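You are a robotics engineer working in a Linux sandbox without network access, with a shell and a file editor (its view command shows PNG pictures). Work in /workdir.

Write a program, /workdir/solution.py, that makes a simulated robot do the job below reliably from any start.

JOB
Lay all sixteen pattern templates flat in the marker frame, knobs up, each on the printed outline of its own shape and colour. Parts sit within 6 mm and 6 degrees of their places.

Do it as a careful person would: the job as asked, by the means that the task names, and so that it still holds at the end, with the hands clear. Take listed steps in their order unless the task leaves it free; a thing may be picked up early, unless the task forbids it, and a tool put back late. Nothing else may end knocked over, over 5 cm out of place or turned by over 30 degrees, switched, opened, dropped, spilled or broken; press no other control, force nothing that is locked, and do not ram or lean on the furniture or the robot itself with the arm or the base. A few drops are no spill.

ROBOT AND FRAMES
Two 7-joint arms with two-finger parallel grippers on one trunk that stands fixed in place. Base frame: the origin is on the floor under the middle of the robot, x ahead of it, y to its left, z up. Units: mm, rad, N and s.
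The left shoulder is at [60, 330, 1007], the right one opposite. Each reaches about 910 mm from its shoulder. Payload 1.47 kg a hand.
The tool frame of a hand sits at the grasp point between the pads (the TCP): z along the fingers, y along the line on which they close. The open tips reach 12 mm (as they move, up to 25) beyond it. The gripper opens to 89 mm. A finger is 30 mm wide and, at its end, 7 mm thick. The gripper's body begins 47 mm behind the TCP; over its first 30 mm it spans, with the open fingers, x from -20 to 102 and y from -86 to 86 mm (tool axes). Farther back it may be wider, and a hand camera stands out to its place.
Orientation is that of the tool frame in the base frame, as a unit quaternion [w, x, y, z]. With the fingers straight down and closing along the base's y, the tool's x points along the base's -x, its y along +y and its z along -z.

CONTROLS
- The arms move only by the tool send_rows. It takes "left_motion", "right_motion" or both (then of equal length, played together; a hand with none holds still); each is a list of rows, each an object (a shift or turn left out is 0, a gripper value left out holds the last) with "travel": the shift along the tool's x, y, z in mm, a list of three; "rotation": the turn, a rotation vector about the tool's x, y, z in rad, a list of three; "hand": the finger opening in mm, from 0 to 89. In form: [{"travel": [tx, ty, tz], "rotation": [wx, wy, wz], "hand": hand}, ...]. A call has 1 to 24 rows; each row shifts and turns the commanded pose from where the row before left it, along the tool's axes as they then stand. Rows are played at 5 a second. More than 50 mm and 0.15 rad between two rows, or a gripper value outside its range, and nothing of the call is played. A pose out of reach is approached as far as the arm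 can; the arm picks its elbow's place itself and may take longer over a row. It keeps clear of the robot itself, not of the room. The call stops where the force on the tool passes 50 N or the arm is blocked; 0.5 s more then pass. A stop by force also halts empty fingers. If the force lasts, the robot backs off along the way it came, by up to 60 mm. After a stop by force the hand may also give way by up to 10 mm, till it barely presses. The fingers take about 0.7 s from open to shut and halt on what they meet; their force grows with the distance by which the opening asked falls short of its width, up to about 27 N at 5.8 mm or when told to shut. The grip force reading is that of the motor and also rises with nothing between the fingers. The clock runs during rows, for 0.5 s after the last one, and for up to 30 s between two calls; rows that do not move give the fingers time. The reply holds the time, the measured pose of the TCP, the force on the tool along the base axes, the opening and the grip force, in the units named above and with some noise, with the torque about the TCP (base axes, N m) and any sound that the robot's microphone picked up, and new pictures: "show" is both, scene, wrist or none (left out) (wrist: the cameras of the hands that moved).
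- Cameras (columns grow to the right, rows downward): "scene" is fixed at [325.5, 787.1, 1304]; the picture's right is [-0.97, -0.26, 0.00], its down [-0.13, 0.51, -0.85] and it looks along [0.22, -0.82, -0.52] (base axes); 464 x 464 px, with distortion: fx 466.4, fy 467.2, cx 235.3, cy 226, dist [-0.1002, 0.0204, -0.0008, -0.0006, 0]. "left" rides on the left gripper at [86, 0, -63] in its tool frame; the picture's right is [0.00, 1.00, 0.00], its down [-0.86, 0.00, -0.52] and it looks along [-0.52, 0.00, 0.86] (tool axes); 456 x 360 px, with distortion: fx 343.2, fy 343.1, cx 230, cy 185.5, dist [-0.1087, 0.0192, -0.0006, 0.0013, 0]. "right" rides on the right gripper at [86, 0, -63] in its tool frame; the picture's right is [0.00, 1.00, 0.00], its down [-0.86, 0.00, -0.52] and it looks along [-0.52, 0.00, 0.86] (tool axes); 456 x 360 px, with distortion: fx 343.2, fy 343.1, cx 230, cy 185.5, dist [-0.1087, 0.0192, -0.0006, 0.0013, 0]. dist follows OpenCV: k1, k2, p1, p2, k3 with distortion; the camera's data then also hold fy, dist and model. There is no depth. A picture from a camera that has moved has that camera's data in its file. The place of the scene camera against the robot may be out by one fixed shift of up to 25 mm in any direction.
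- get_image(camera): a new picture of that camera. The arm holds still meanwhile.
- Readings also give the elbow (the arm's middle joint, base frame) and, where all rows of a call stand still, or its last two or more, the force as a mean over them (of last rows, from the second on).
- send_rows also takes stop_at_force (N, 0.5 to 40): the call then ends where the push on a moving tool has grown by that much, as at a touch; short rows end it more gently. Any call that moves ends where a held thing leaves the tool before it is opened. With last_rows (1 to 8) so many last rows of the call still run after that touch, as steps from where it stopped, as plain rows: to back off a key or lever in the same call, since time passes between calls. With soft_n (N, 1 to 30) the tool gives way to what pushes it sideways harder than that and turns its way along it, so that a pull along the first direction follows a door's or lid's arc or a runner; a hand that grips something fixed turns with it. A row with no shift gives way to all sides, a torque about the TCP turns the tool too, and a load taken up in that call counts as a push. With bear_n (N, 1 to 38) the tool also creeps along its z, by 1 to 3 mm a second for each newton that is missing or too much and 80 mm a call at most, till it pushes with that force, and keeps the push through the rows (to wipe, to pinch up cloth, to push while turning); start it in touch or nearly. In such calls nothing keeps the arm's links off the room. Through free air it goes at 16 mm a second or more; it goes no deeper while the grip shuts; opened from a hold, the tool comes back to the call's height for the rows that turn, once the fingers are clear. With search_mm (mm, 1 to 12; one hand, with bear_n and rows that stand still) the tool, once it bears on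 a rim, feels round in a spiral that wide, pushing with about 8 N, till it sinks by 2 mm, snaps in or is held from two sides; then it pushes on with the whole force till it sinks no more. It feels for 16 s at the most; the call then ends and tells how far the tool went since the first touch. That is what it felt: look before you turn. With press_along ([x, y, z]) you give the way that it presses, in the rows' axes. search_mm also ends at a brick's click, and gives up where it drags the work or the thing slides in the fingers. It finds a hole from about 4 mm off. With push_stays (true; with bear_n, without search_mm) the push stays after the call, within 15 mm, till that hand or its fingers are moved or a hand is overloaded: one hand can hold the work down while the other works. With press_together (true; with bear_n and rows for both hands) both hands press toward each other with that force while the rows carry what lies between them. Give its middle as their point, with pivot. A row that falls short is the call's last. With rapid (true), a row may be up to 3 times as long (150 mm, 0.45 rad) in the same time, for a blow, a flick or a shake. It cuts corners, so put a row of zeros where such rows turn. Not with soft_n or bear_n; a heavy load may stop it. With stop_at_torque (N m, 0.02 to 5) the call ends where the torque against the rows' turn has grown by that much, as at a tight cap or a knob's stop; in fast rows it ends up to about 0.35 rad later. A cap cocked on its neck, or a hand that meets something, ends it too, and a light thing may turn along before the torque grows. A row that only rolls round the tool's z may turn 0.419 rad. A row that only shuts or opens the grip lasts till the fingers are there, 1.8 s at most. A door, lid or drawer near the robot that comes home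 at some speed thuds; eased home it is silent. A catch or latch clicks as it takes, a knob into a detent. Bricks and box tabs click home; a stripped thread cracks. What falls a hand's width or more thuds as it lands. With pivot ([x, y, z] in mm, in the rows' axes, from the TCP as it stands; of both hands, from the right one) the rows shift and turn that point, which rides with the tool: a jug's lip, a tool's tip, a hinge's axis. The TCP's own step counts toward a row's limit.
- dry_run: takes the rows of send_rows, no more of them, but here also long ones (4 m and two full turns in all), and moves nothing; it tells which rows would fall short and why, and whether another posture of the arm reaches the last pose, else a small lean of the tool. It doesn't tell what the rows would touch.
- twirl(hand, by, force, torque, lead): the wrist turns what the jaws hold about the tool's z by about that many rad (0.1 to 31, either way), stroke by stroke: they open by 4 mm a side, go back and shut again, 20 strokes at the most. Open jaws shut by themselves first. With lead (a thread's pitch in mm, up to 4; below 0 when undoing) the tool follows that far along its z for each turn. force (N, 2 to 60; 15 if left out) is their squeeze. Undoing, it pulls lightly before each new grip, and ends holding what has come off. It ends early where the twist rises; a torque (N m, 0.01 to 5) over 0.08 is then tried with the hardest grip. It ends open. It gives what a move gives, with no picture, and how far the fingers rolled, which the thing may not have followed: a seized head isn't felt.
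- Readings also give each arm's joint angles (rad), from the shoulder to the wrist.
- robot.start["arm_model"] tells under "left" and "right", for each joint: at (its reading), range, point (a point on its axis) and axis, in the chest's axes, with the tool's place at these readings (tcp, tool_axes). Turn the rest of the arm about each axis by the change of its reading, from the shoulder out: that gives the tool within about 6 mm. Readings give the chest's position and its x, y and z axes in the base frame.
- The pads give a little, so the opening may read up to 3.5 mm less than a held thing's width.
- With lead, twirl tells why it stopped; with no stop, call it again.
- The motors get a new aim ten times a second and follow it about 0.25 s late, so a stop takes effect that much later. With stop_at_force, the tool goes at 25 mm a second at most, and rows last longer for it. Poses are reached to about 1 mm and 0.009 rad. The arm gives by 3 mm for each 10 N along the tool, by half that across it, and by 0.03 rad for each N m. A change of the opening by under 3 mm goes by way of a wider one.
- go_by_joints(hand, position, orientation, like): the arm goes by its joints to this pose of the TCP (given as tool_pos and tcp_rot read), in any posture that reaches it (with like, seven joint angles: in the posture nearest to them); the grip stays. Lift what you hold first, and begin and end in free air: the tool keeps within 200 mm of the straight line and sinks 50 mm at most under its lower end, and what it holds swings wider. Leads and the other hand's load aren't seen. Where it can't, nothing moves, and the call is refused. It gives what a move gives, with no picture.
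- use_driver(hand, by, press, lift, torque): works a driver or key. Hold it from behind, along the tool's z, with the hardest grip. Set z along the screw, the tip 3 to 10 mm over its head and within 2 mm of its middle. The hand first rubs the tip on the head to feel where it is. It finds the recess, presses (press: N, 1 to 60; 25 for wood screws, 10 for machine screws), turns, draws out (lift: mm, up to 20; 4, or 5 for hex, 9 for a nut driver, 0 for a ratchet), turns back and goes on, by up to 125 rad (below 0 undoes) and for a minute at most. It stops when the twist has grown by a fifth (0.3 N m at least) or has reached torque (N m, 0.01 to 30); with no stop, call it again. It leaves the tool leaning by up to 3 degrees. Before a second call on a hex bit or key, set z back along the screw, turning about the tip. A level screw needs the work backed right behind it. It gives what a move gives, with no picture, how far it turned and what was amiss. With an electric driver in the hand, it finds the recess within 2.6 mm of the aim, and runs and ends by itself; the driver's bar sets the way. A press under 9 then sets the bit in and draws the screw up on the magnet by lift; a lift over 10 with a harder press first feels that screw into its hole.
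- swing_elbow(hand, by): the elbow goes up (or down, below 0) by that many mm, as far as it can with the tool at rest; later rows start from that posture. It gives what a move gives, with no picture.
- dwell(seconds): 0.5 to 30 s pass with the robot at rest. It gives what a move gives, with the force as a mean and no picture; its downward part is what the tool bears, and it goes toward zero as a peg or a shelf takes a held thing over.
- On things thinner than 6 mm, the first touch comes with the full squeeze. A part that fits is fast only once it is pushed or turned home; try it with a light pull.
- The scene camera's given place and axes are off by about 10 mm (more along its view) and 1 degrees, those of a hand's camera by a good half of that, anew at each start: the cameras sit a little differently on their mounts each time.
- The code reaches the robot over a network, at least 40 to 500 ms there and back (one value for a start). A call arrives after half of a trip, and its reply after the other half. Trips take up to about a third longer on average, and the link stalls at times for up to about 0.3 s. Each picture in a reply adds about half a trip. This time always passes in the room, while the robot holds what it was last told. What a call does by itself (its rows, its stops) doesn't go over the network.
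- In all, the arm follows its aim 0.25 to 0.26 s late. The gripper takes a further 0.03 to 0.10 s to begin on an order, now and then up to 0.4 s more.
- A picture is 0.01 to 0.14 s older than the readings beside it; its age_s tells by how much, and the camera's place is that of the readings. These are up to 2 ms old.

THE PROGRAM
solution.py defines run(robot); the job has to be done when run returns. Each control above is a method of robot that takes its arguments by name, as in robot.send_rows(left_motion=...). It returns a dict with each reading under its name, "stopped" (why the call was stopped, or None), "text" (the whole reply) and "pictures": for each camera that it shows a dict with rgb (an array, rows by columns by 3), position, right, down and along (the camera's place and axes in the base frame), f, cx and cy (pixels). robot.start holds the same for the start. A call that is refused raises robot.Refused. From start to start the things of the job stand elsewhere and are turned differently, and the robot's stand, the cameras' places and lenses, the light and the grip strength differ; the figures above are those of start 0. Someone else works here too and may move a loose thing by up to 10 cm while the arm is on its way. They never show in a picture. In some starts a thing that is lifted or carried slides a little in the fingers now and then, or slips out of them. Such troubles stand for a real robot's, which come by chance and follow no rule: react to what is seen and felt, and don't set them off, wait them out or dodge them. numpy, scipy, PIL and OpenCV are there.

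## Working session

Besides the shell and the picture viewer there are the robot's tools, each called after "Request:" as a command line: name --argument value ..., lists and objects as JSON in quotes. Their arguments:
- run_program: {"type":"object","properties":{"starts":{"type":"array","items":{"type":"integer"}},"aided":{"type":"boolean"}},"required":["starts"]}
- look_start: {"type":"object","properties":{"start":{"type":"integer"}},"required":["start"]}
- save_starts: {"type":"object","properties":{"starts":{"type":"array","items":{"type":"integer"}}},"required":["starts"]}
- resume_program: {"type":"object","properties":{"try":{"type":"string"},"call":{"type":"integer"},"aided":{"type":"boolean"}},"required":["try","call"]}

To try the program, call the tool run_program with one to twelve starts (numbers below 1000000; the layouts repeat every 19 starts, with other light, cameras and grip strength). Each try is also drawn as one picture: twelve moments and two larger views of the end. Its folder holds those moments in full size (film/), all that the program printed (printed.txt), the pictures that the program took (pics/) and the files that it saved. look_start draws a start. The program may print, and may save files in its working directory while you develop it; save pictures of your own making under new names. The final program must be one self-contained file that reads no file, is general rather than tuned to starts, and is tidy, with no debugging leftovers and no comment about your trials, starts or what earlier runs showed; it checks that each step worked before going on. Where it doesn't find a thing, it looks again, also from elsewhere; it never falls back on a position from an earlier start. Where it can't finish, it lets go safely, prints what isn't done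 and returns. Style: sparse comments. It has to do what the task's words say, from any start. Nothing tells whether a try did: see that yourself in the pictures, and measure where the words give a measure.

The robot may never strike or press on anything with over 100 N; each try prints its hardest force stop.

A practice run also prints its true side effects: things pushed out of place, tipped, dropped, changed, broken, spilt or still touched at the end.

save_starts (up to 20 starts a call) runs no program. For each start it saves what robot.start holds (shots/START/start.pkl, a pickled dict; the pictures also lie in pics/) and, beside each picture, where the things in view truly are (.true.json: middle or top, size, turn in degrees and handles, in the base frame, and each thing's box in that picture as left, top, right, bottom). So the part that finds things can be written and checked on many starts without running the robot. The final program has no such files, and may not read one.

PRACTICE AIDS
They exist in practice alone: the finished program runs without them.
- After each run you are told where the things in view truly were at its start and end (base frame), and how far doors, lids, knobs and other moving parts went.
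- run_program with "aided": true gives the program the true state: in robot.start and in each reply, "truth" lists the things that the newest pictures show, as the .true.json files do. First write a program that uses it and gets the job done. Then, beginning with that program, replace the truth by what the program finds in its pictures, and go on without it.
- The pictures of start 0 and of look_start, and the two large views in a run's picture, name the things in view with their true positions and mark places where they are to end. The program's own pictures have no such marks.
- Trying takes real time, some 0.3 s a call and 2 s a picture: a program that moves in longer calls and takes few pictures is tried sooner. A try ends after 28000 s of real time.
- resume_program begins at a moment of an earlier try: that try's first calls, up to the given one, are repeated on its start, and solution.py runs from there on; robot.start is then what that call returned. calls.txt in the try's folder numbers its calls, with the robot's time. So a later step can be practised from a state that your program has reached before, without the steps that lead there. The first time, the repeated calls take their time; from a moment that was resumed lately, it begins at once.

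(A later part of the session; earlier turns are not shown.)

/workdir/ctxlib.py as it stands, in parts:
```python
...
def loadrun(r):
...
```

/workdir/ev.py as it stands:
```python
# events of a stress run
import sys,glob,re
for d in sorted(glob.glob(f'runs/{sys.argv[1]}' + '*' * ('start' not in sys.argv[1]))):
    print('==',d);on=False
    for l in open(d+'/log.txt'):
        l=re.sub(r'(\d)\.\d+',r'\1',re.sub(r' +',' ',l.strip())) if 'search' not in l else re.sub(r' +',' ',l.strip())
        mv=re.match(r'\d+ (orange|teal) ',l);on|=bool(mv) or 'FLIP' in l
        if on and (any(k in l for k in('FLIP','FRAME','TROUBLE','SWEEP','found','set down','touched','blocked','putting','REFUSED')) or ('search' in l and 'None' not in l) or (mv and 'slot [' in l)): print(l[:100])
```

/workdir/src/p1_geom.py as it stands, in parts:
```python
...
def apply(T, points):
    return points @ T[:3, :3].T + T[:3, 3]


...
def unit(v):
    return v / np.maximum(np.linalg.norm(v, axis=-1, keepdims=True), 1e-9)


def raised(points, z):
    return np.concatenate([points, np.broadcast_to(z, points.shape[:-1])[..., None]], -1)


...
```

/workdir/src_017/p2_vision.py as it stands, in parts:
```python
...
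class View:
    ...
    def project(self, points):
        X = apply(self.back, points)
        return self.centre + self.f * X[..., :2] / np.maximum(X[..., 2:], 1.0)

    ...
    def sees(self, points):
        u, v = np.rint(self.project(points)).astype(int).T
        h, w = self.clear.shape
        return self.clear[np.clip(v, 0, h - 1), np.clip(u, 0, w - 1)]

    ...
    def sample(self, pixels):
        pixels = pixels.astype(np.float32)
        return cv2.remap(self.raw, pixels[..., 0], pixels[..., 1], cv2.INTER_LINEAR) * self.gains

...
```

Request:
run_program --starts '[20,21,22,23,24,25]'

```text
start 20: the program ran to its end; ended at 981 s after 527 calls; force stops 0; side effects: none; picture: runs/018_start20/film.png
truly, at the start (base frame, mm): marker frame middle [504.0, -22.0, 758.0], turned -91.0 degrees; orange back template middle [682.0, 364.0, 763.0], turned 51.0 degrees; orange front template middle [634.0, -269.0, 763.0], turned -91.0 degrees; orange zip facing template middle [362.0, -497.0, 751.0], turned -34.0 degrees; orange band template middle [435.0, 185.0, 763.0], turned -1.0 degrees; teal zip facing template middle [335.0, 217.0, 751.0], turned -93.0 degrees; teal back template middle [652.0, -445.0, 763.0], turned -151.0 degrees; teal front template middle [700.0, 230.0, 761.0], turned -114.0 degrees; teal flap template middle [552.0, -261.0, 763.0], turned -91.0 degrees; teal band template middle [583.0, 219.0, 763.0], turned -91.0 degrees; orange gusset template middle [496.0, 261.0, 763.0], turned -91.0 degrees; orange gusset template middle [474.0, -256.0, 763.0], turned -1.0 degrees; orange flap template middle [506.0, -513.0, 751.0], turned 93.0 degrees; teal gusset template middle [710.0, -174.0, 751.0], turned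 8.0 degrees; teal gusset template middle [569.0, 367.0, 763.0], turned 5.0 degrees; orange tab template middle [498.0, 460.0, 751.0], turned 92.0 degrees
truly, at the end (base frame, mm): marker frame middle [504.0, -22.0, 758.0], turned -91.0 degrees; orange back template middle [566.0, 73.0, 771.0], turned -91.0 degrees; orange front template middle [490.0, 74.0, 771.0], turned 89.0 degrees; orange zip facing template middle [444.0, 75.0, 771.0], turned -91.0 degrees; orange band template middle [415.0, 76.0, 771.0], turned -91.0 degrees; teal zip facing template middle [597.0, -29.0, 771.0], turned -91.0 degrees; teal back template middle [549.0, -28.0, 771.0], turned 89.0 degrees; teal front template middle [487.0, -27.0, 771.0], turned -91.0 degrees; teal flap template middle [442.0, -26.0, 771.0], turned -91.0 degrees; teal band template middle [411.0, -25.0, 771.0], turned 89.0 degrees; orange gusset template middle [563.0, -105.0, 771.0], turned -91.0 degrees; orange gusset template middle [563.0, -144.0, 771.0], turned 89.0 degrees; orange flap template middle [495.0, -123.0, 771.0], turned -91.0 degrees; teal gusset template middle [434.0, -91.0, 771.0], turned -91.0 degrees; teal gusset template middle [434.0, -117.0, 771.0], turned 89.0 degrees; orange tab template middle [414.0, -153.0, 771.0], turned 89.0 degrees
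161   TROUBLE: stopped in row 10 (right hand): the held thing left the tool; the
All sixteen templates lie flat on their outlines.
527 calls real 1138 s

start 21: the program ran to its end; ended at 1150 s after 633 calls; force stops 0; side effects: none; picture: runs/018_start21/film.png
truly, at the start (base frame, mm): marker frame middle [614.0, -154.0, 758.0], turned -90.0 degrees; orange back template middle [757.0, 271.0, 763.0], turned 88.0 degrees; orange front template middle [811.0, -125.0, 760.0], turned 76.0 degrees; orange zip facing template middle [522.0, -497.0, 763.0], turned -26.0 degrees; orange band template middle [485.0, 53.0, 763.0], turned 163.0 degrees; teal zip facing template middle [461.0, 300.0, 760.0], turned 132.0 degrees; teal back template middle [755.0, -434.0, 763.0], turned -180.0 degrees; teal front template middle [807.0, 101.0, 760.0], turned -95.0 degrees; teal flap template middle [787.0, -579.0, 763.0], turned -109.0 degrees; teal band template middle [701.0, 77.0, 763.0], turned 2.0 degrees; orange gusset template middle [600.0, 128.0, 763.0], turned -90.0 degrees; orange gusset template middle [589.0, -389.0, 763.0], turned 0.0 degrees; orange flap template middle [676.0, -571.0, 763.0], turned -161.0 degrees; teal gusset template middle [812.0, -326.0, 760.0], turned 104.0 degrees; teal gusset template middle [623.0, 271.0, 763.0], turned -32.0 degrees; orange tab template middle [556.0, 224.0, 763.0], turned -90.0 degrees
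truly, at the end (base frame, mm): marker frame middle [614.0, -154.0, 758.0], turned -90.0 degrees; orange back template middle [675.0, -58.0, 771.0], turned -90.0 degrees; orange front template middle [598.0, -58.0, 771.0], turned 90.0 degrees; orange zip facing template middle [552.0, -58.0, 771.0], turned -90.0 degrees; orange band template middle [523.0, -59.0, 771.0], turned 90.0 degrees; teal zip facing template middle [707.0, -159.0, 771.0], turned 90.0 degrees; teal back template middle [659.0, -159.0, 771.0], turned 90.0 degrees; teal front template middle [598.0, -159.0, 771.0], turned -90.0 degrees; teal flap template middle [552.0, -159.0, 771.0], turned -90.0 degrees; teal band template middle [521.0, -159.0, 771.0], turned 90.0 degrees; orange gusset template middle [676.0, -235.0, 771.0], turned -90.0 degrees; orange gusset template middle [676.0, -275.0, 771.0], turned 90.0 degrees; orange flap template middle [607.0, -255.0, 771.0], turned -90.0 degrees; teal gusset template middle [547.0, -226.0, 771.0], turned -90.0 degrees; teal gusset template middle [546.0, -251.0, 771.0], turned 90.0 degrees; orange tab template middle [528.0, -287.0, 771.0], turned 90.0 degrees
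527   TROUBLE: the frame is not where it was
All sixteen templates lie flat on their outlines.
633 calls real 1372 s

start 22: the program ran to its end; ended at 1305 s after 660 calls; force stops 0; side effects: none; picture: runs/018_start22/film.png
truly, at the start (base frame, mm): marker frame middle [511.0, -5.0, 758.0], turned -89.0 degrees; orange back template middle [675.0, 321.0, 763.0], turned 110.0 degrees; orange front template middle [699.0, -87.0, 763.0], turned -117.0 degrees; orange zip facing template middle [441.0, -466.0, 760.0], turned 118.0 degrees; orange band template middle [432.0, 461.0, 759.0], turned 85.0 degrees; teal zip facing template middle [519.0, 475.0, 758.0], turned -80.0 degrees; teal back template middle [644.0, -377.0, 763.0], turned -89.0 degrees; teal front template middle [705.0, 182.0, 759.0], turned 85.0 degrees; teal flap template middle [569.0, -242.0, 763.0], turned -89.0 degrees; teal band template middle [580.0, 304.0, 763.0], turned -75.0 degrees; orange gusset template middle [390.0, 277.0, 763.0], turned 67.0 degrees; orange gusset template middle [491.0, -240.0, 763.0], turned 1.0 degrees; orange flap template middle [558.0, -414.0, 763.0], turned -81.0 degrees; teal gusset template middle [395.0, -232.0, 763.0], turned -177.0 degrees; teal gusset template middle [367.0, 400.0, 763.0], turned 20.0 degrees; orange tab template middle [598.0, 469.0, 751.0], turned 148.0 degrees
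truly, at the end (base frame, mm): marker frame middle [511.0, -5.0, 758.0], turned -89.0 degrees; orange back template middle [570.0, 92.0, 771.0], turned -89.0 degrees; orange front template middle [495.0, 91.0, 771.0], turned 92.0 degrees; orange zip facing template middle [447.0, 89.0, 771.0], turned 91.0 degrees; orange band template middle [418.0, 89.0, 771.0], turned 91.0 degrees; teal zip facing template middle [604.0, -7.0, 771.0], turned -88.0 degrees; teal back template middle [556.0, -9.0, 771.0], turned 91.0 degrees; teal front template middle [494.0, -10.0, 771.0], turned -89.0 degrees; teal flap template middle [449.0, -12.0, 771.0], turned -89.0 degrees; teal band template middle [418.0, -12.0, 771.0], turned -89.0 degrees; orange gusset template middle [574.0, -86.0, 771.0], turned -89.0 degrees; orange gusset template middle [575.0, -125.0, 771.0], turned 91.0 degrees; orange flap template middle [507.0, -107.0, 771.0], turned -88.0 degrees; teal gusset template middle [445.0, -103.0, 771.0], turned 92.0 degrees; teal gusset template middle [445.0, -78.0, 771.0], turned -89.0 degrees; orange tab template middle [464.0, -139.0, 771.0], turned -89.0 degrees
80   TROUBLE: the frame is not where it was
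274   TROUBLE: the frame is not where it was
532   TROUBLE: the frame is not where it was
All sixteen templates lie flat on their outlines.
660 calls real 1475 s

start 23: the program ran to its end; ended at 1492 s after 742 calls; force stops 0; side effects: none; picture: runs/018_start23/film.png
truly, at the start (base frame, mm): marker frame middle [615.0, -32.0, 758.0], turned -93.0 degrees; orange back template middle [632.0, 340.0, 763.0], turned 0.0 degrees; orange front template middle [644.0, -271.0, 763.0], turned -90.0 degrees; orange zip facing template middle [359.0, -122.0, 763.0], turned -61.0 degrees; orange band template middle [423.0, 145.0, 763.0], turned 177.0 degrees; teal zip facing template middle [399.0, 449.0, 758.0], turned -94.0 degrees; teal back template middle [613.0, -423.0, 763.0], turned -4.0 degrees; teal front template middle [488.0, 251.0, 763.0], turned -17.0 degrees; teal flap template middle [493.0, -362.0, 763.0], turned 38.0 degrees; teal band template middle [664.0, 201.0, 763.0], turned 128.0 degrees; orange gusset template middle [410.0, 19.0, 763.0], turned 158.0 degrees; orange gusset template middle [484.0, -259.0, 763.0], turned 0.0 degrees; orange flap template middle [486.0, -514.0, 751.0], turned 134.0 degrees; teal gusset template middle [723.0, -410.0, 751.0], turned -20.0 degrees; teal gusset template middle [570.0, 451.0, 751.0], turned 80.0 degrees; orange tab template middle [387.0, 305.0, 763.0], turned 70.0 degrees
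truly, at the end (base frame, mm): marker frame middle [615.0, -32.0, 758.0], turned -93.0 degrees; orange back template middle [681.0, 60.0, 771.0], turned -93.0 degrees; orange front template middle [604.0, 64.0, 771.0], turned 87.0 degrees; orange zip facing template middle [558.0, 67.0, 771.0], turned 87.0 degrees; orange band template middle [529.0, 69.0, 771.0], turned 87.0 degrees; teal zip facing template middle [707.0, -43.0, 771.0], turned -93.0 degrees; teal back template middle [658.0, -40.0, 771.0], turned 87.0 degrees; teal front template middle [597.0, -37.0, 771.0], turned -93.0 degrees; teal flap template middle [553.0, -33.0, 771.0], turned -93.0 degrees; teal band template middle [522.0, -32.0, 771.0], turned -93.0 degrees; orange gusset template middle [669.0, -157.0, 771.0], turned 87.0 degrees; orange gusset template middle [671.0, -118.0, 771.0], turned -93.0 degrees; orange flap template middle [601.0, -133.0, 771.0], turned -94.0 degrees; teal gusset template middle [542.0, -100.0, 771.0], turned -93.0 degrees; teal gusset template middle [541.0, -126.0, 771.0], turned 87.0 degrees; orange tab template middle [520.0, -160.0, 771.0], turned 87.0 degrees
104   TROUBLE: the fingers missed the template
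458   TROUBLE: the template is not where it was
522   TROUBLE: the frame is not where it was
All sixteen templates lie flat on their outlines.
742 calls real 1582 s

start 24: the program ran to its end; ended at 1436 s after 709 calls; force stops 0; side effects: none; picture: runs/018_start24/film.png
truly, at the start (base frame, mm): marker frame middle [660.0, -125.0, 758.0], turned -4.0 degrees; orange back template middle [786.0, 279.0, 763.0], turned 102.0 degrees; orange front template middle [740.0, -338.0, 763.0], turned -89.0 degrees; orange zip facing template middle [444.0, -462.0, 762.0], turned -106.0 degrees; orange band template middle [600.0, 103.0, 763.0], turned 92.0 degrees; teal zip facing template middle [456.0, 350.0, 762.0], turned 127.0 degrees; teal back template middle [732.0, -469.0, 763.0], turned -89.0 degrees; teal front template middle [761.0, 68.0, 763.0], turned 180.0 degrees; teal flap template middle [764.0, -556.0, 751.0], turned 173.0 degrees; teal band template middle [666.0, 122.0, 763.0], turned -85.0 degrees; orange gusset template middle [524.0, 190.0, 763.0], turned -156.0 degrees; orange gusset template middle [516.0, -324.0, 763.0], turned -69.0 degrees; orange flap template middle [642.0, -465.0, 763.0], turned -89.0 degrees; teal gusset template middle [547.0, -434.0, 763.0], turned -89.0 degrees; teal gusset template middle [667.0, 258.0, 763.0], turned 8.0 degrees; orange tab template middle [630.0, 356.0, 759.0], turned 94.0 degrees
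truly, at the end (base frame, mm): marker frame middle [659.0, -125.0, 758.0], turned -4.0 degrees; orange back template middle [568.0, -58.0, 771.0], turned -4.0 degrees; orange front template middle [563.0, -133.0, 771.0], turned 176.0 degrees; orange zip facing template middle [559.0, -181.0, 771.0], turned -4.0 degrees; orange band template middle [557.0, -210.0, 771.0], turned 176.0 degrees; teal zip facing template middle [672.0, -33.0, 771.0], turned -4.0 degrees; teal back template middle [667.0, -81.0, 771.0], turned 176.0 degrees; teal front template middle [663.0, -142.0, 771.0], turned -4.0 degrees; teal flap template middle [660.0, -188.0, 771.0], turned -4.0 degrees; teal band template middle [658.0, -219.0, 771.0], turned 176.0 degrees; orange gusset template middle [784.0, -73.0, 771.0], turned 176.0 degrees; orange gusset template middle [745.0, -70.0, 771.0], turned -4.0 degrees; orange flap template middle [760.0, -140.0, 771.0], turned -4.0 degrees; teal gusset template middle [751.0, -200.0, 771.0], turned 176.0 degrees; teal gusset template middle [726.0, -198.0, 771.0], turned -4.0 degrees; orange tab template middle [789.0, -185.0, 771.0], turned -4.0 degrees
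117   TROUBLE: the fingers missed the template
215   TROUBLE: no room for the fingers
585   TROUBLE: the frame is not where it was
All sixteen templates lie flat on their outlines.
709 calls real 1536 s

start 25: the program ran to its end; ended at 1069 s after 595 calls; force stops 0; side effects: none; picture: runs/018_start25/film.png
truly, at the start (base frame, mm): marker frame middle [560.0, 0.0, 758.0], turned 177.0 degrees; orange back template middle [647.0, 405.0, 763.0], turned 20.0 degrees; orange front template middle [624.0, -251.0, 763.0], turned -91.0 degrees; orange zip facing template middle [463.0, -388.0, 763.0], turned -26.0 degrees; orange band template middle [355.0, 227.0, 763.0], turned 137.0 degrees; teal zip facing template middle [351.0, 330.0, 763.0], turned 4.0 degrees; teal back template middle [657.0, -445.0, 763.0], turned -150.0 degrees; teal front template middle [645.0, 259.0, 763.0], turned -14.0 degrees; teal flap template middle [532.0, -189.0, 763.0], turned 61.0 degrees; teal band template middle [329.0, 450.0, 756.0], turned 76.0 degrees; orange gusset template middle [483.0, 278.0, 763.0], turned -91.0 degrees; orange gusset template middle [403.0, -207.0, 763.0], turned -107.0 degrees; orange flap template middle [528.0, -493.0, 757.0], turned -71.0 degrees; teal gusset template middle [442.0, -507.0, 751.0], turned -156.0 degrees; teal gusset template middle [630.0, 177.0, 763.0], turned 91.0 degrees; orange tab template middle [445.0, 450.0, 758.0], turned 114.0 degrees
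truly, at the end (base frame, mm): marker frame middle [560.0, 0.0, 758.0], turned 177.0 degrees; orange back template middle [651.0, -66.0, 771.0], turned 177.0 degrees; orange front template middle [656.0, 10.0, 771.0], turned -3.0 degrees; orange zip facing template middle [659.0, 56.0, 771.0], turned -3.0 degrees; orange band template middle [661.0, 85.0, 771.0], turned 177.0 degrees; teal zip facing template middle [549.0, -93.0, 771.0], turned 177.0 degrees; teal back template middle [552.0, -45.0, 771.0], turned -3.0 degrees; teal front template middle [555.0, 17.0, 771.0], turned 177.0 degrees; teal flap template middle [558.0, 61.0, 771.0], turned 177.0 degrees; teal band template middle [559.0, 93.0, 771.0], turned -3.0 degrees; orange gusset template middle [435.0, -54.0, 771.0], turned -3.0 degrees; orange gusset template middle [474.0, -57.0, 771.0], turned 177.0 degrees; orange flap template middle [459.0, 13.0, 771.0], turned 177.0 degrees; teal gusset template middle [467.0, 73.0, 771.0], turned -3.0 degrees; teal gusset template middle [492.0, 72.0, 771.0], turned 177.0 degrees; orange tab template middle [430.0, 58.0, 771.0], turned 177.0 degrees
191   TROUBLE: the frame is not where it was
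398   TROUBLE: the frame is not where it was
509   TROUBLE: the frame is not where it was
All sixteen templates lie flat on their outlines.
595 calls real 1276 s
```

```bash
cd /workdir && python ev.py 018 | cut -c1-110
```

```text
== runs/018_start20
161 TROUBLE: stopped in row 10 (right hand): the held thing left the tool; the commanded pose is now
170 found orange gusset [493 228 752] -106 0 0
241 TROUBLE in practice practice drop
249 found orange tab [ 421 -128 763] 94 11 0
340 REFUSED go_by_joints it found no way there; nothing moved
344 REFUSED go_by_joints it found no way there; nothing moved
346 REFUSED go_by_joints it found no way there; nothing moved
349 REFUSED go_by_joints it found no way there; nothing moved
351 REFUSED go_by_joints it found no way there; nothing moved
354 REFUSED go_by_joints it found no way there; nothing moved
356 REFUSED go_by_joints it found no way there; nothing moved
358 REFUSED go_by_joints it found no way there; nothing moved
361 TROUBLE in practice the arm fell short
369 found teal zip facing [334 216 740] -92 0 0
398 TROUBLE in practice the fingers missed the template
408 found teal band [602 304 752] 87 0 0
476 teal front left slot [440 214 752] lean -30 cost 6
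489 set down [ 0 -0 0]
== runs/018_start21
102 FLIP orange band [ 687 -109 821]
110 found orange band [ 648 -116 764 ] 124 6 0
119 TROUBLE: practice drop
127 found orange band [577 -87 760] -157 0 0
163 FLIP orange zip facing [ 544 -251 827]
170 search orange zip facing [ 543.73 -354.32 770.64] 125.31 1.23
170 orange zip facing right slot [ 501. -384. 752] lean 0 cost 46
183 set down [-0 0 -0]
210 orange front right slot [ 584 -183 760] lean 60 cost 7
223 set down [-0 -0 -0]
288 TROUBLE: practice drop
296 found orange gusset [630 -43 776] -80 16 2
388 teal gusset right slot [ 569. -183 760] lean 60 cost 7
402 set down [0 0 0]
514 FRAME practice shift [-25 4 0. ] -2
527 TROUBLE: the frame is not where it was
533 set down [0 0 0]
550 found teal back [ 666. -384 752] 44 0 1
579 teal front left slot [561. 66. 752] lean 60 cost 8
593 set down [ 0 -0 0]
== runs/018_start22
80 TROUBLE: the frame is not where it was
84 set down [ 0 0 12]
89 set down [ 0 -1 0]
100 found orange back [510 259 751] 89 0 0
122 TROUBLE: practice drop
130 found orange back [531 186 760] 90 9 0
207 TROUBLE: practice drop
218 found orange front [640 -34 762] 33 11 0
262 FRAME practice shift [-10 -4 0. ] -2
274 TROUBLE: the frame is not where it was
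277 while putting aside: practice drop
291 found orange gusset [ 543 -104 763] -69 7 1
291 found orange gusset [ 577 -128 759] 91 0 1
317 touched [ 0 -0 -1]
363 TROUBLE in practice the template is not where it was
371 found teal gusset [364 396 751] 20 0 0
427 TROUBLE in practice practice drop
435 found orange flap [511 13 762] -133 3 0
517 FRAME practice shift [-15 16 0. ] 2
532 TROUBLE: the frame is not where it was
538 set down [ 0 0 -0]
549 found orange flap [ 508 -106 759] 91 0 2
549 found teal back [ 522 -218 751] 74 0 0
549 found orange tab [ 425 -139 759] -88 0 1
549 found orange gusset [ 578 -129 759] 91 0 2
549 found orange tab [ 465 -139 759] 90 0 1
549 found orange gusset [571 -81 759] -88 0 0
549 found teal gusset [442 -74 759] -88 0 1
549 found teal gusset [ 447 -105 759] 92 0 1
549 found teal zip facing [603 -8 762. ] -88 1 1
562 orange tab right slot [ 447 -206 751] lean 10 cost 40
565 teal gusset right slot [ 417 -221 751] lean 20 cost 40
580 TROUBLE: practice drop
588 found teal back [530 -51 764] -120 4 1
608 teal front right slot [451 214 751] lean 60 cost 7
621 set down [-0 -0 0]
== runs/018_start23
104 TROUBLE: the fingers missed the template
115 found orange back [572 365 752] -174 0 0
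127 TROUBLE: practice drop
141 found orange back [649 141 767] 114 7 0
236 TROUBLE: practice drop
244 found orange gusset [523 -60 763] 126 4 0
298 FLIP orange tab [629 -45. 814]
308 search orange tab [578.27 -24.02 779.22] 120.11 2.33
308 orange tab right slot [458 -28 752] lean 0 cost 46
318 TROUBLE: practice drop
326 search orange tab [545.68 -58.47 777.29] 119.78 1.52
326 orange tab right slot [458 -58 752] lean 0 cost 46
341 set down [0 1 0]
430 FLIP teal gusset [644 110 819]
441 search teal gusset [619. 161.03 766.08] 116.71 1.3
441 teal gusset left slot [565 195 752] lean 0 cost 47
455 set down [ 1 0 -6]
458 TROUBLE: the template is not where it was
466 found teal gusset [569 208 752] 62 0 0
509 FRAME practice shift [-16 -6 0. ] -0
522 TROUBLE: the frame is not where it was
527 set down [ 0 -1 0. ]
539 found orange flap [ 602 -133 760] 86 0 1
539 found orange tab [ 518 -160 760] -93 0 0
539 found orange tab [ 558 -162 760] 86 0 0
539 found teal gusset [ 542 -126 758] 86 5 1
539 found teal gusset [540 -96 760] -93 0 1
539 found teal zip facing [ 592 -270 752] 74 0 0
539 search orange gusset [ 671.79 -161.77 759.96] 0.82 1.78
552 found orange gusset [ 668 -112 760] -93 0 0
552 orange flap right slot [ 651 -270 752] lean 10 cost 40
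556 orange tab left slot [ 517 -223 752] lean 30 cost 40
560 orange tab right slot [ 517 -223 752] lean 20 cost 40
564 teal gusset right slot [ 428 -118 752] lean 20 cost 40
587 FLIP teal zip facing [634 19 813]
596 found teal zip facing [673 19 772] 78 15 1
606 TROUBLE: practice drop
620 found teal zip facing [677 27 775] 71 18 1
== runs/018_start24
79 TROUBLE: practice drop
92 found orange back [587 -13 764] -175 0 0
117 TROUBLE: the fingers missed the template
127 found orange band [623 130 751] 92 0 0
211 FRAME practice shift [ -3 -87 0. ] 2
215 TROUBLE: no room for the fingers
229 search orange gusset [ 511.43 -320.51 751.83] 0.46 1.01
272 orange tab left slot [561 33 751] lean 10 cost 3
287 set down [-0 -0 0 ]
304 TROUBLE in practice practice drop
313 found orange tab [522 -53 764] -147 0 0
397 FLIP orange flap [ 631 -158 843]
404 search orange flap [ 689.89 -145.58 780.42] 90.31 1.18
404 orange flap right slot [ 672 -310 751] lean 0 cost 45
416 set down [0 0 0 ]
439 FRAME practice shift [-35 53 0. ] -7
451 TROUBLE: practice drop
466 found teal zip facing [619 70 751] -176 0 0
503 FLIP teal band [ 627 -102 818 ]
511 search teal band [631.54 -66.92 775.43] 102.38 2.02
511 teal band right slot [666 49 751] lean 0 cost 46
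524 set down [-1 1 -1]
569 FRAME practice shift [-13 -38 0. ] -4
585 TROUBLE: the frame is not where it was
589 set down [ 0 0 12]
594 set down [-0 -0 6]
612 found teal back [575 30 759] -0 10 0
629 TROUBLE: practice drop
637 found teal back [572 30 758] -1 10 0
656 teal front right slot [591 63 751] lean 30 cost 3
669 set down [-0 -0 -0 ]
== runs/018_start25
177 FRAME practice shift [-31 -22 0. ] -0
191 TROUBLE: the frame is not where it was
194 while putting aside: practice drop
208 found orange gusset [ 442. -127 761] 147 10 1
273 FLIP orange tab [410 -28 832]
281 found orange tab [358 40 752] -88 0 0
359 TROUBLE: practice drop
367 found orange flap [487 -87 763] 5 0 0
386 FRAME practice shift [ -2 -10 0. ] -0
398 TROUBLE: the frame is not where it was
403 set down [ 0 1 -0]
422 found teal zip facing [ 617 -188 752] 0 0 0
496 FRAME practice shift [-11 28 0. ] -5
509 TROUBLE: the frame is not where it was
513 set down [0 0 6]
530 found teal back [ 512 -156 758] 75 8 0
```

View /workdir/runs/018_start23/film.png

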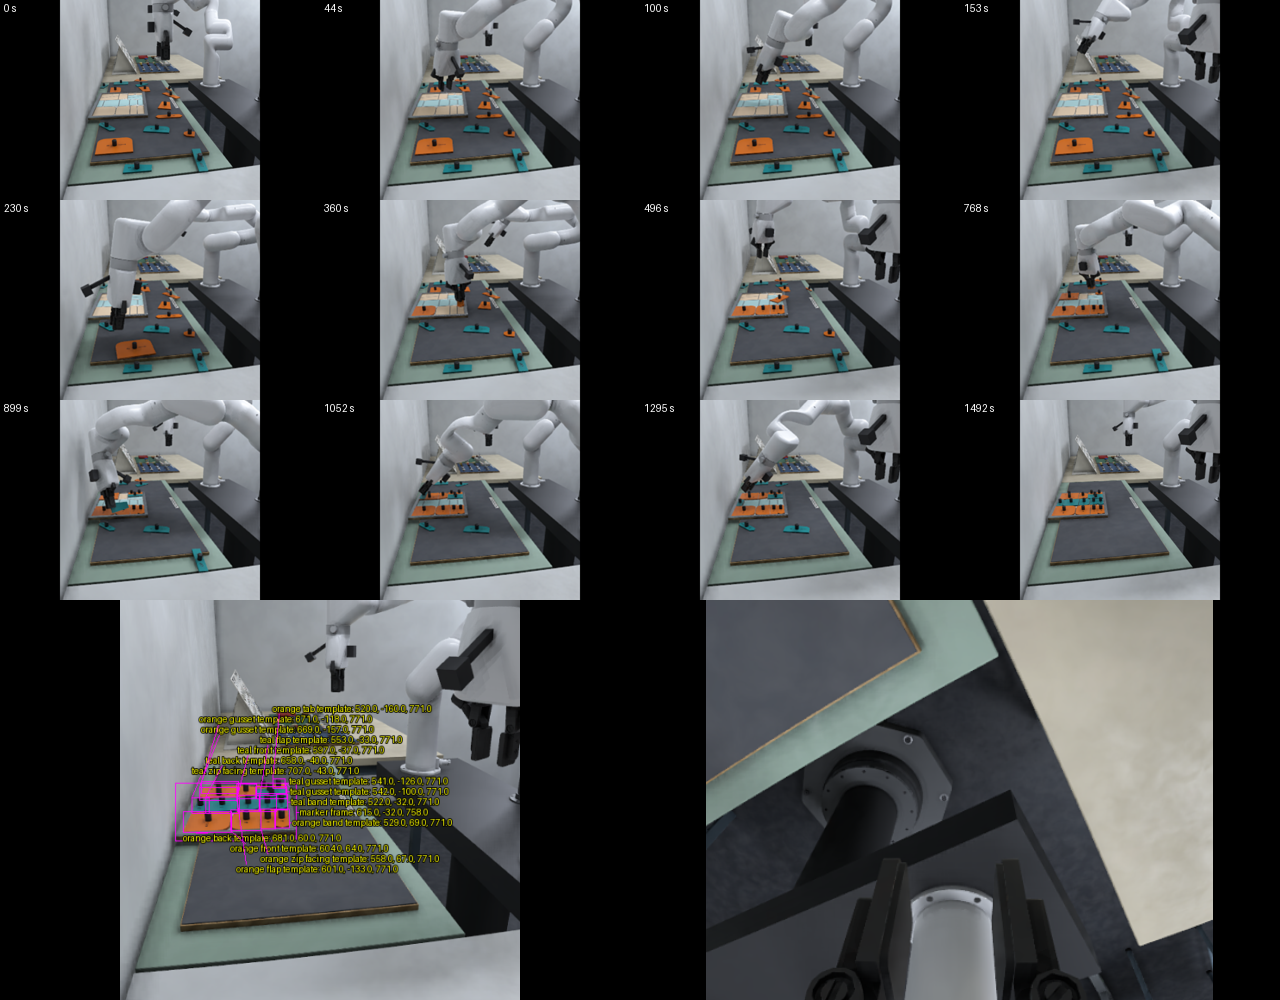

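```bash
cd /workdir && awk '$1>=517 && $1<=568' runs/018_start22/log.txt | grep -v "slip\|grip" | cut -c1-130; echo; awk '$1>=522 && $1<=556' runs/018_start23/log.txt | grep -v "slip\|grip\|unknown" | cut -c1-130
```

```text
517    frame 474 479 [ 0.16 -0.01] -0.04
517    lies 68 68 [-0.96 -0.07 -0.  ] 0.06
517 FRAME practice shift [-15.78  16.76   0.  ] 2.24
517 teal back right slot 14 lean 10.0 cost 0.3
522    place 422 424 0.97 [ 0.19 -0.04 -0.34] 0.28
526    hold 72 74 [ 0.25 -0.01 -0.  ] [0.01 0.02 0.03]
532    frame 12 241 [1.4  0.28] 0.1
532   TROUBLE: the frame is not where it was
538    set down [ 0.46  0.47 -0.06]
541    place 103 104 0.98 [-0.43 -0.19 -0.46] 0.21
542   looking round [ 522.66 -218.57  751.85]
549    not confirmed orange tab 4 56 0.14
549    not confirmed orange tab 4 93 0.11
549    not confirmed teal zip facing 2 37 0.05
549    not confirmed teal gusset 3 85 0.12
549    not confirmed orange gusset 0 52 0.0
549    not confirmed orange gusset 0 40 0.0
549    not confirmed teal gusset 8 64 0.13
549    not confirmed orange flap 4 155 0.08
549    unknown [ 580.5  -129.81  765.85] orange 2.72 orange gusset 0
549    unknown [574.52 -79.67 759.85] orange 3.72 orange gusset 0
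549    unknown [ 450.12 -109.71  771.85] teal 2.64 teal gusset 0
549    found orange flap [ 508.36 -106.48  759.85] 91.88 0.0 2.08
549    found teal back [ 522.66 -218.26  751.85] 74.78 0.0 0.56
549    found orange tab [ 425.98 -139.99  759.85] -88.23 0.0 1.12
549    found orange gusset [ 578.2  -129.08  759.85] 91.28 0.0 2.42
549    found orange tab [ 465.34 -139.13  759.85] 90.93 0.0 1.21
549    found orange gusset [571.24 -81.01 759.85] -88.79 0.0 0.79
549    found teal gusset [442.45 -74.84 759.85] -88.85 0.0 1.83
549    found teal gusset [ 447.77 -105.76  759.85] 92.55 0.0 1.42
549    found teal zip facing [603.96  -8.85 762.  ] -88.34 1.02 1.15
549    not confirmed orange tab 3 34 0.16
549    not confirmed orange tab 2 40 0.12
549    not confirmed teal zip facing 2 36 0.05
549    not confirmed teal gusset 0 52 0.0
549    not confirmed orange gusset 1 46 0.02
549    not confirmed orange gusset 0 25 0.0
549    not confirmed teal gusset 8 49 0.16
549    not confirmed orange flap 4 57 0.18
556    frame 57 1391 [ 1.42 -0.15] 0.3
562    frame 1394 1420 [-1.02 -0.92] 1.23
562    laid orange band [-1.08 -1.03 -0.19] 0.43 89 90
562    laid teal flap [-0.79  1.74  0.76] 0.76 203 205
562    laid teal band [-0.25 -1.02 -0.28] 0.26 64 64
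562    laid orange back [ 0.34 -0.83 -0.18] 0.13 125 125
562    laid orange front [-0.9   0.47  0.1 ] 0.47 85 85
562 orange tab right slot [ 447.26 -206.03  751.85] lean 10.0 cost 40.31
565    place 125 133 0.95 [ 0.08  0.07 -0.02] 0.07
565 teal gusset right slot [ 417.67 -221.81  751.85] lean 20.0 cost 40.0
567    place 104 108 0.97 [ 0.24 -0.2   0.12] 0.87
567 orange tab right slot 6 lean 20.0 cost 1.45

522    frame 15 70 [ 1.92 -0.01] 0.28
522   TROUBLE: the frame is not where it was
527    set down [ 0.61 -1.05  0.  ]
530    place 88 88 0.99 [ 0.02  0.1  -0.46] 0.14
531   looking round [ 592.56 -270.83  752.16]
539    not confirmed orange flap 24 171 0.2
539    not confirmed orange gusset 3 72 0.06
539    not confirmed orange tab 6 73 0.16
539    not confirmed teal gusset 10 65 0.21
539    not confirmed orange gusset 2 61 0.04
539    not confirmed orange tab 2 55 0.04
539    not confirmed teal gusset 9 82 0.18
539    found orange flap [ 602.7  -133.14  760.16] 86.16 0.0 1.46
539    found orange tab [ 518.86 -160.41  760.16] -93.46 0.0 0.91
539    found orange tab [ 558.36 -162.71  760.16] 86.11 0.0 0.76
539    found teal gusset [ 542.86 -126.23  758.63] 86.87 5.72 1.93
539    found teal gusset [540.34 -96.63 760.16] -93.13 0.0 1.31
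539    found teal zip facing [ 592.34 -270.88  752.16] 74.64 0.0 0.52
539    not confirmed orange flap 10 58 0.28
539    not confirmed orange gusset 3 100 0.03
539    not confirmed orange tab 7 42 0.27
539    not confirmed teal gusset 5 67 0.17
539    not confirmed orange gusset 0 89 0.0
539    not confirmed orange tab 5 40 0.24
539    not confirmed teal gusset 6 39 0.22
539    search orange gusset [ 671.79 -161.77  759.96] 0.82 1.78
545    frame 41 514 [-0.83  1.95] 0.85
552    frame 1609 1661 [0.64 1.29] -0.31
552    laid orange front [-0.74 -1.41  0.18] 1.09 91 91
552    laid orange band [-0.98 -1.01  0.08] 0.68 100 100
552    laid orange back [ 0.85 -0.96  0.17] 0.78 176 176
552    not confirmed orange gusset 52 120 0.48
552    found orange gusset [ 668.25 -112.99  760.16] -93.37 0.0 0.62
552 orange flap right slot [ 651.86 -270.13  752.16] lean 10.0 cost 40.0
556    place 222 225 0.96 [-0.26 -0.09 -0.3 ] 0.44
556 orange tab left slot [ 517.25 -223.95  752.16] lean 30.0 cost 40.47
```

```bash
cd /workdir && cat > t28.py <<'EOF'
from ctxlib import *
L,C,view=loadrun('018_start25');F=C['frame']
ns=[i+1 for i,(k,kw,r) in enumerate(L) if r['pictures']]
def flat(vs,z):
    x,y=np.meshgrid(np.arange(-170,170,0.33),np.arange(125,-125,-0.33));P=apply(F,raised(np.stack([x,y],-1),z))
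    tot=np.zeros(x.shape+(3,));w=np.zeros(x.shape)
    for v in vs:
        ww=v.sees(P.reshape(-1,3)).reshape(x.shape)*unit(v.eye-P)[...,2]**20/np.linalg.norm(v.eye-P,axis=-1)**6*1e14
        tot+=v.sample(v.project(P))*ww[...,None];w+=ww
    return np.clip(tot/np.maximum(w,1e-12)[...,None],0,255).astype(np.uint8)
a=flat([view(n) for n in ns[4:14]],0.);b=flat([view(n) for n in ns[-6:]],5.)
cv2.imwrite('v/a.png',np.vstack([a,b])[...,::-1])
EOF
python t28.py; cat shots/6/pics/000_scene.true.json | head -c 1500
```

```text
{"time_s": 0.0, "things": [{"name": "marker frame", "centre": [560.0, 0.0, 758.0], "size": [325.0, 235.0, 13.0], "yaw": 177.0, "tilt": 0, "foot_top_z": [752.0, 765.0], "box": [107, 218, 247, 261]}, {"name": "orange back template", "centre": [647.0, 405.0, 763.0], "size": [109.0, 89.0, 23.0], "yaw": 20.0, "tilt": 0, "foot_top_z": [752.0, 775.0], "box": [34, 297, 106, 333]}, {"name": "orange front template", "centre": [624.0, -251.0, 763.0], "size": [109.0, 59.0, 23.0], "yaw": -91.0, "tilt": 0, "foot_top_z": [752.0, 775.0], "box": [172, 205, 196, 217]}, {"name": "orange zip facing template", "centre": [463.0, -388.0, 763.0], "size": [109.0, 29.0, 23.0], "yaw": -26.0, "tilt": 0, "foot_top_z": [752.0, 775.0], "box": [224, 197, 251, 206]}, {"name": "orange band template", "centre": [355.0, 227.0, 763.0], "size": [109.0, 29.0, 23.0], "yaw": 137.0, "tilt": 0, "foot_top_z": [752.0, 775.0], "box": [227, 271, 264, 292]}, {"name": "teal zip facing template", "centre": [351.0, 330.0, 763.0], "size": [89.0, 25.0, 23.0], "yaw": 4.0, "tilt": 0, "foot_top_z": [752.0, 775.0], "box": [216, 296, 264, 313]}, {"name": "teal back template", "centre": [657.0, -445.0, 763.0], "size": [89.0, 71.0, 23.0], "yaw": -150.0, "tilt": 0, "foot_top_z": [752.0, 775.0], "box": [178, 192,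 203, 200]}, {"name": "teal front template", "centre": [645.0, 259.0, 763.0], "size": [89.0, 47.0, 23.0], "yaw": -14.0, "tilt": 0, "foot_top_z": [752.0, 775.0], "box": [88, 268, 130, 287]}, {"name": "teal flap template", "centre
```

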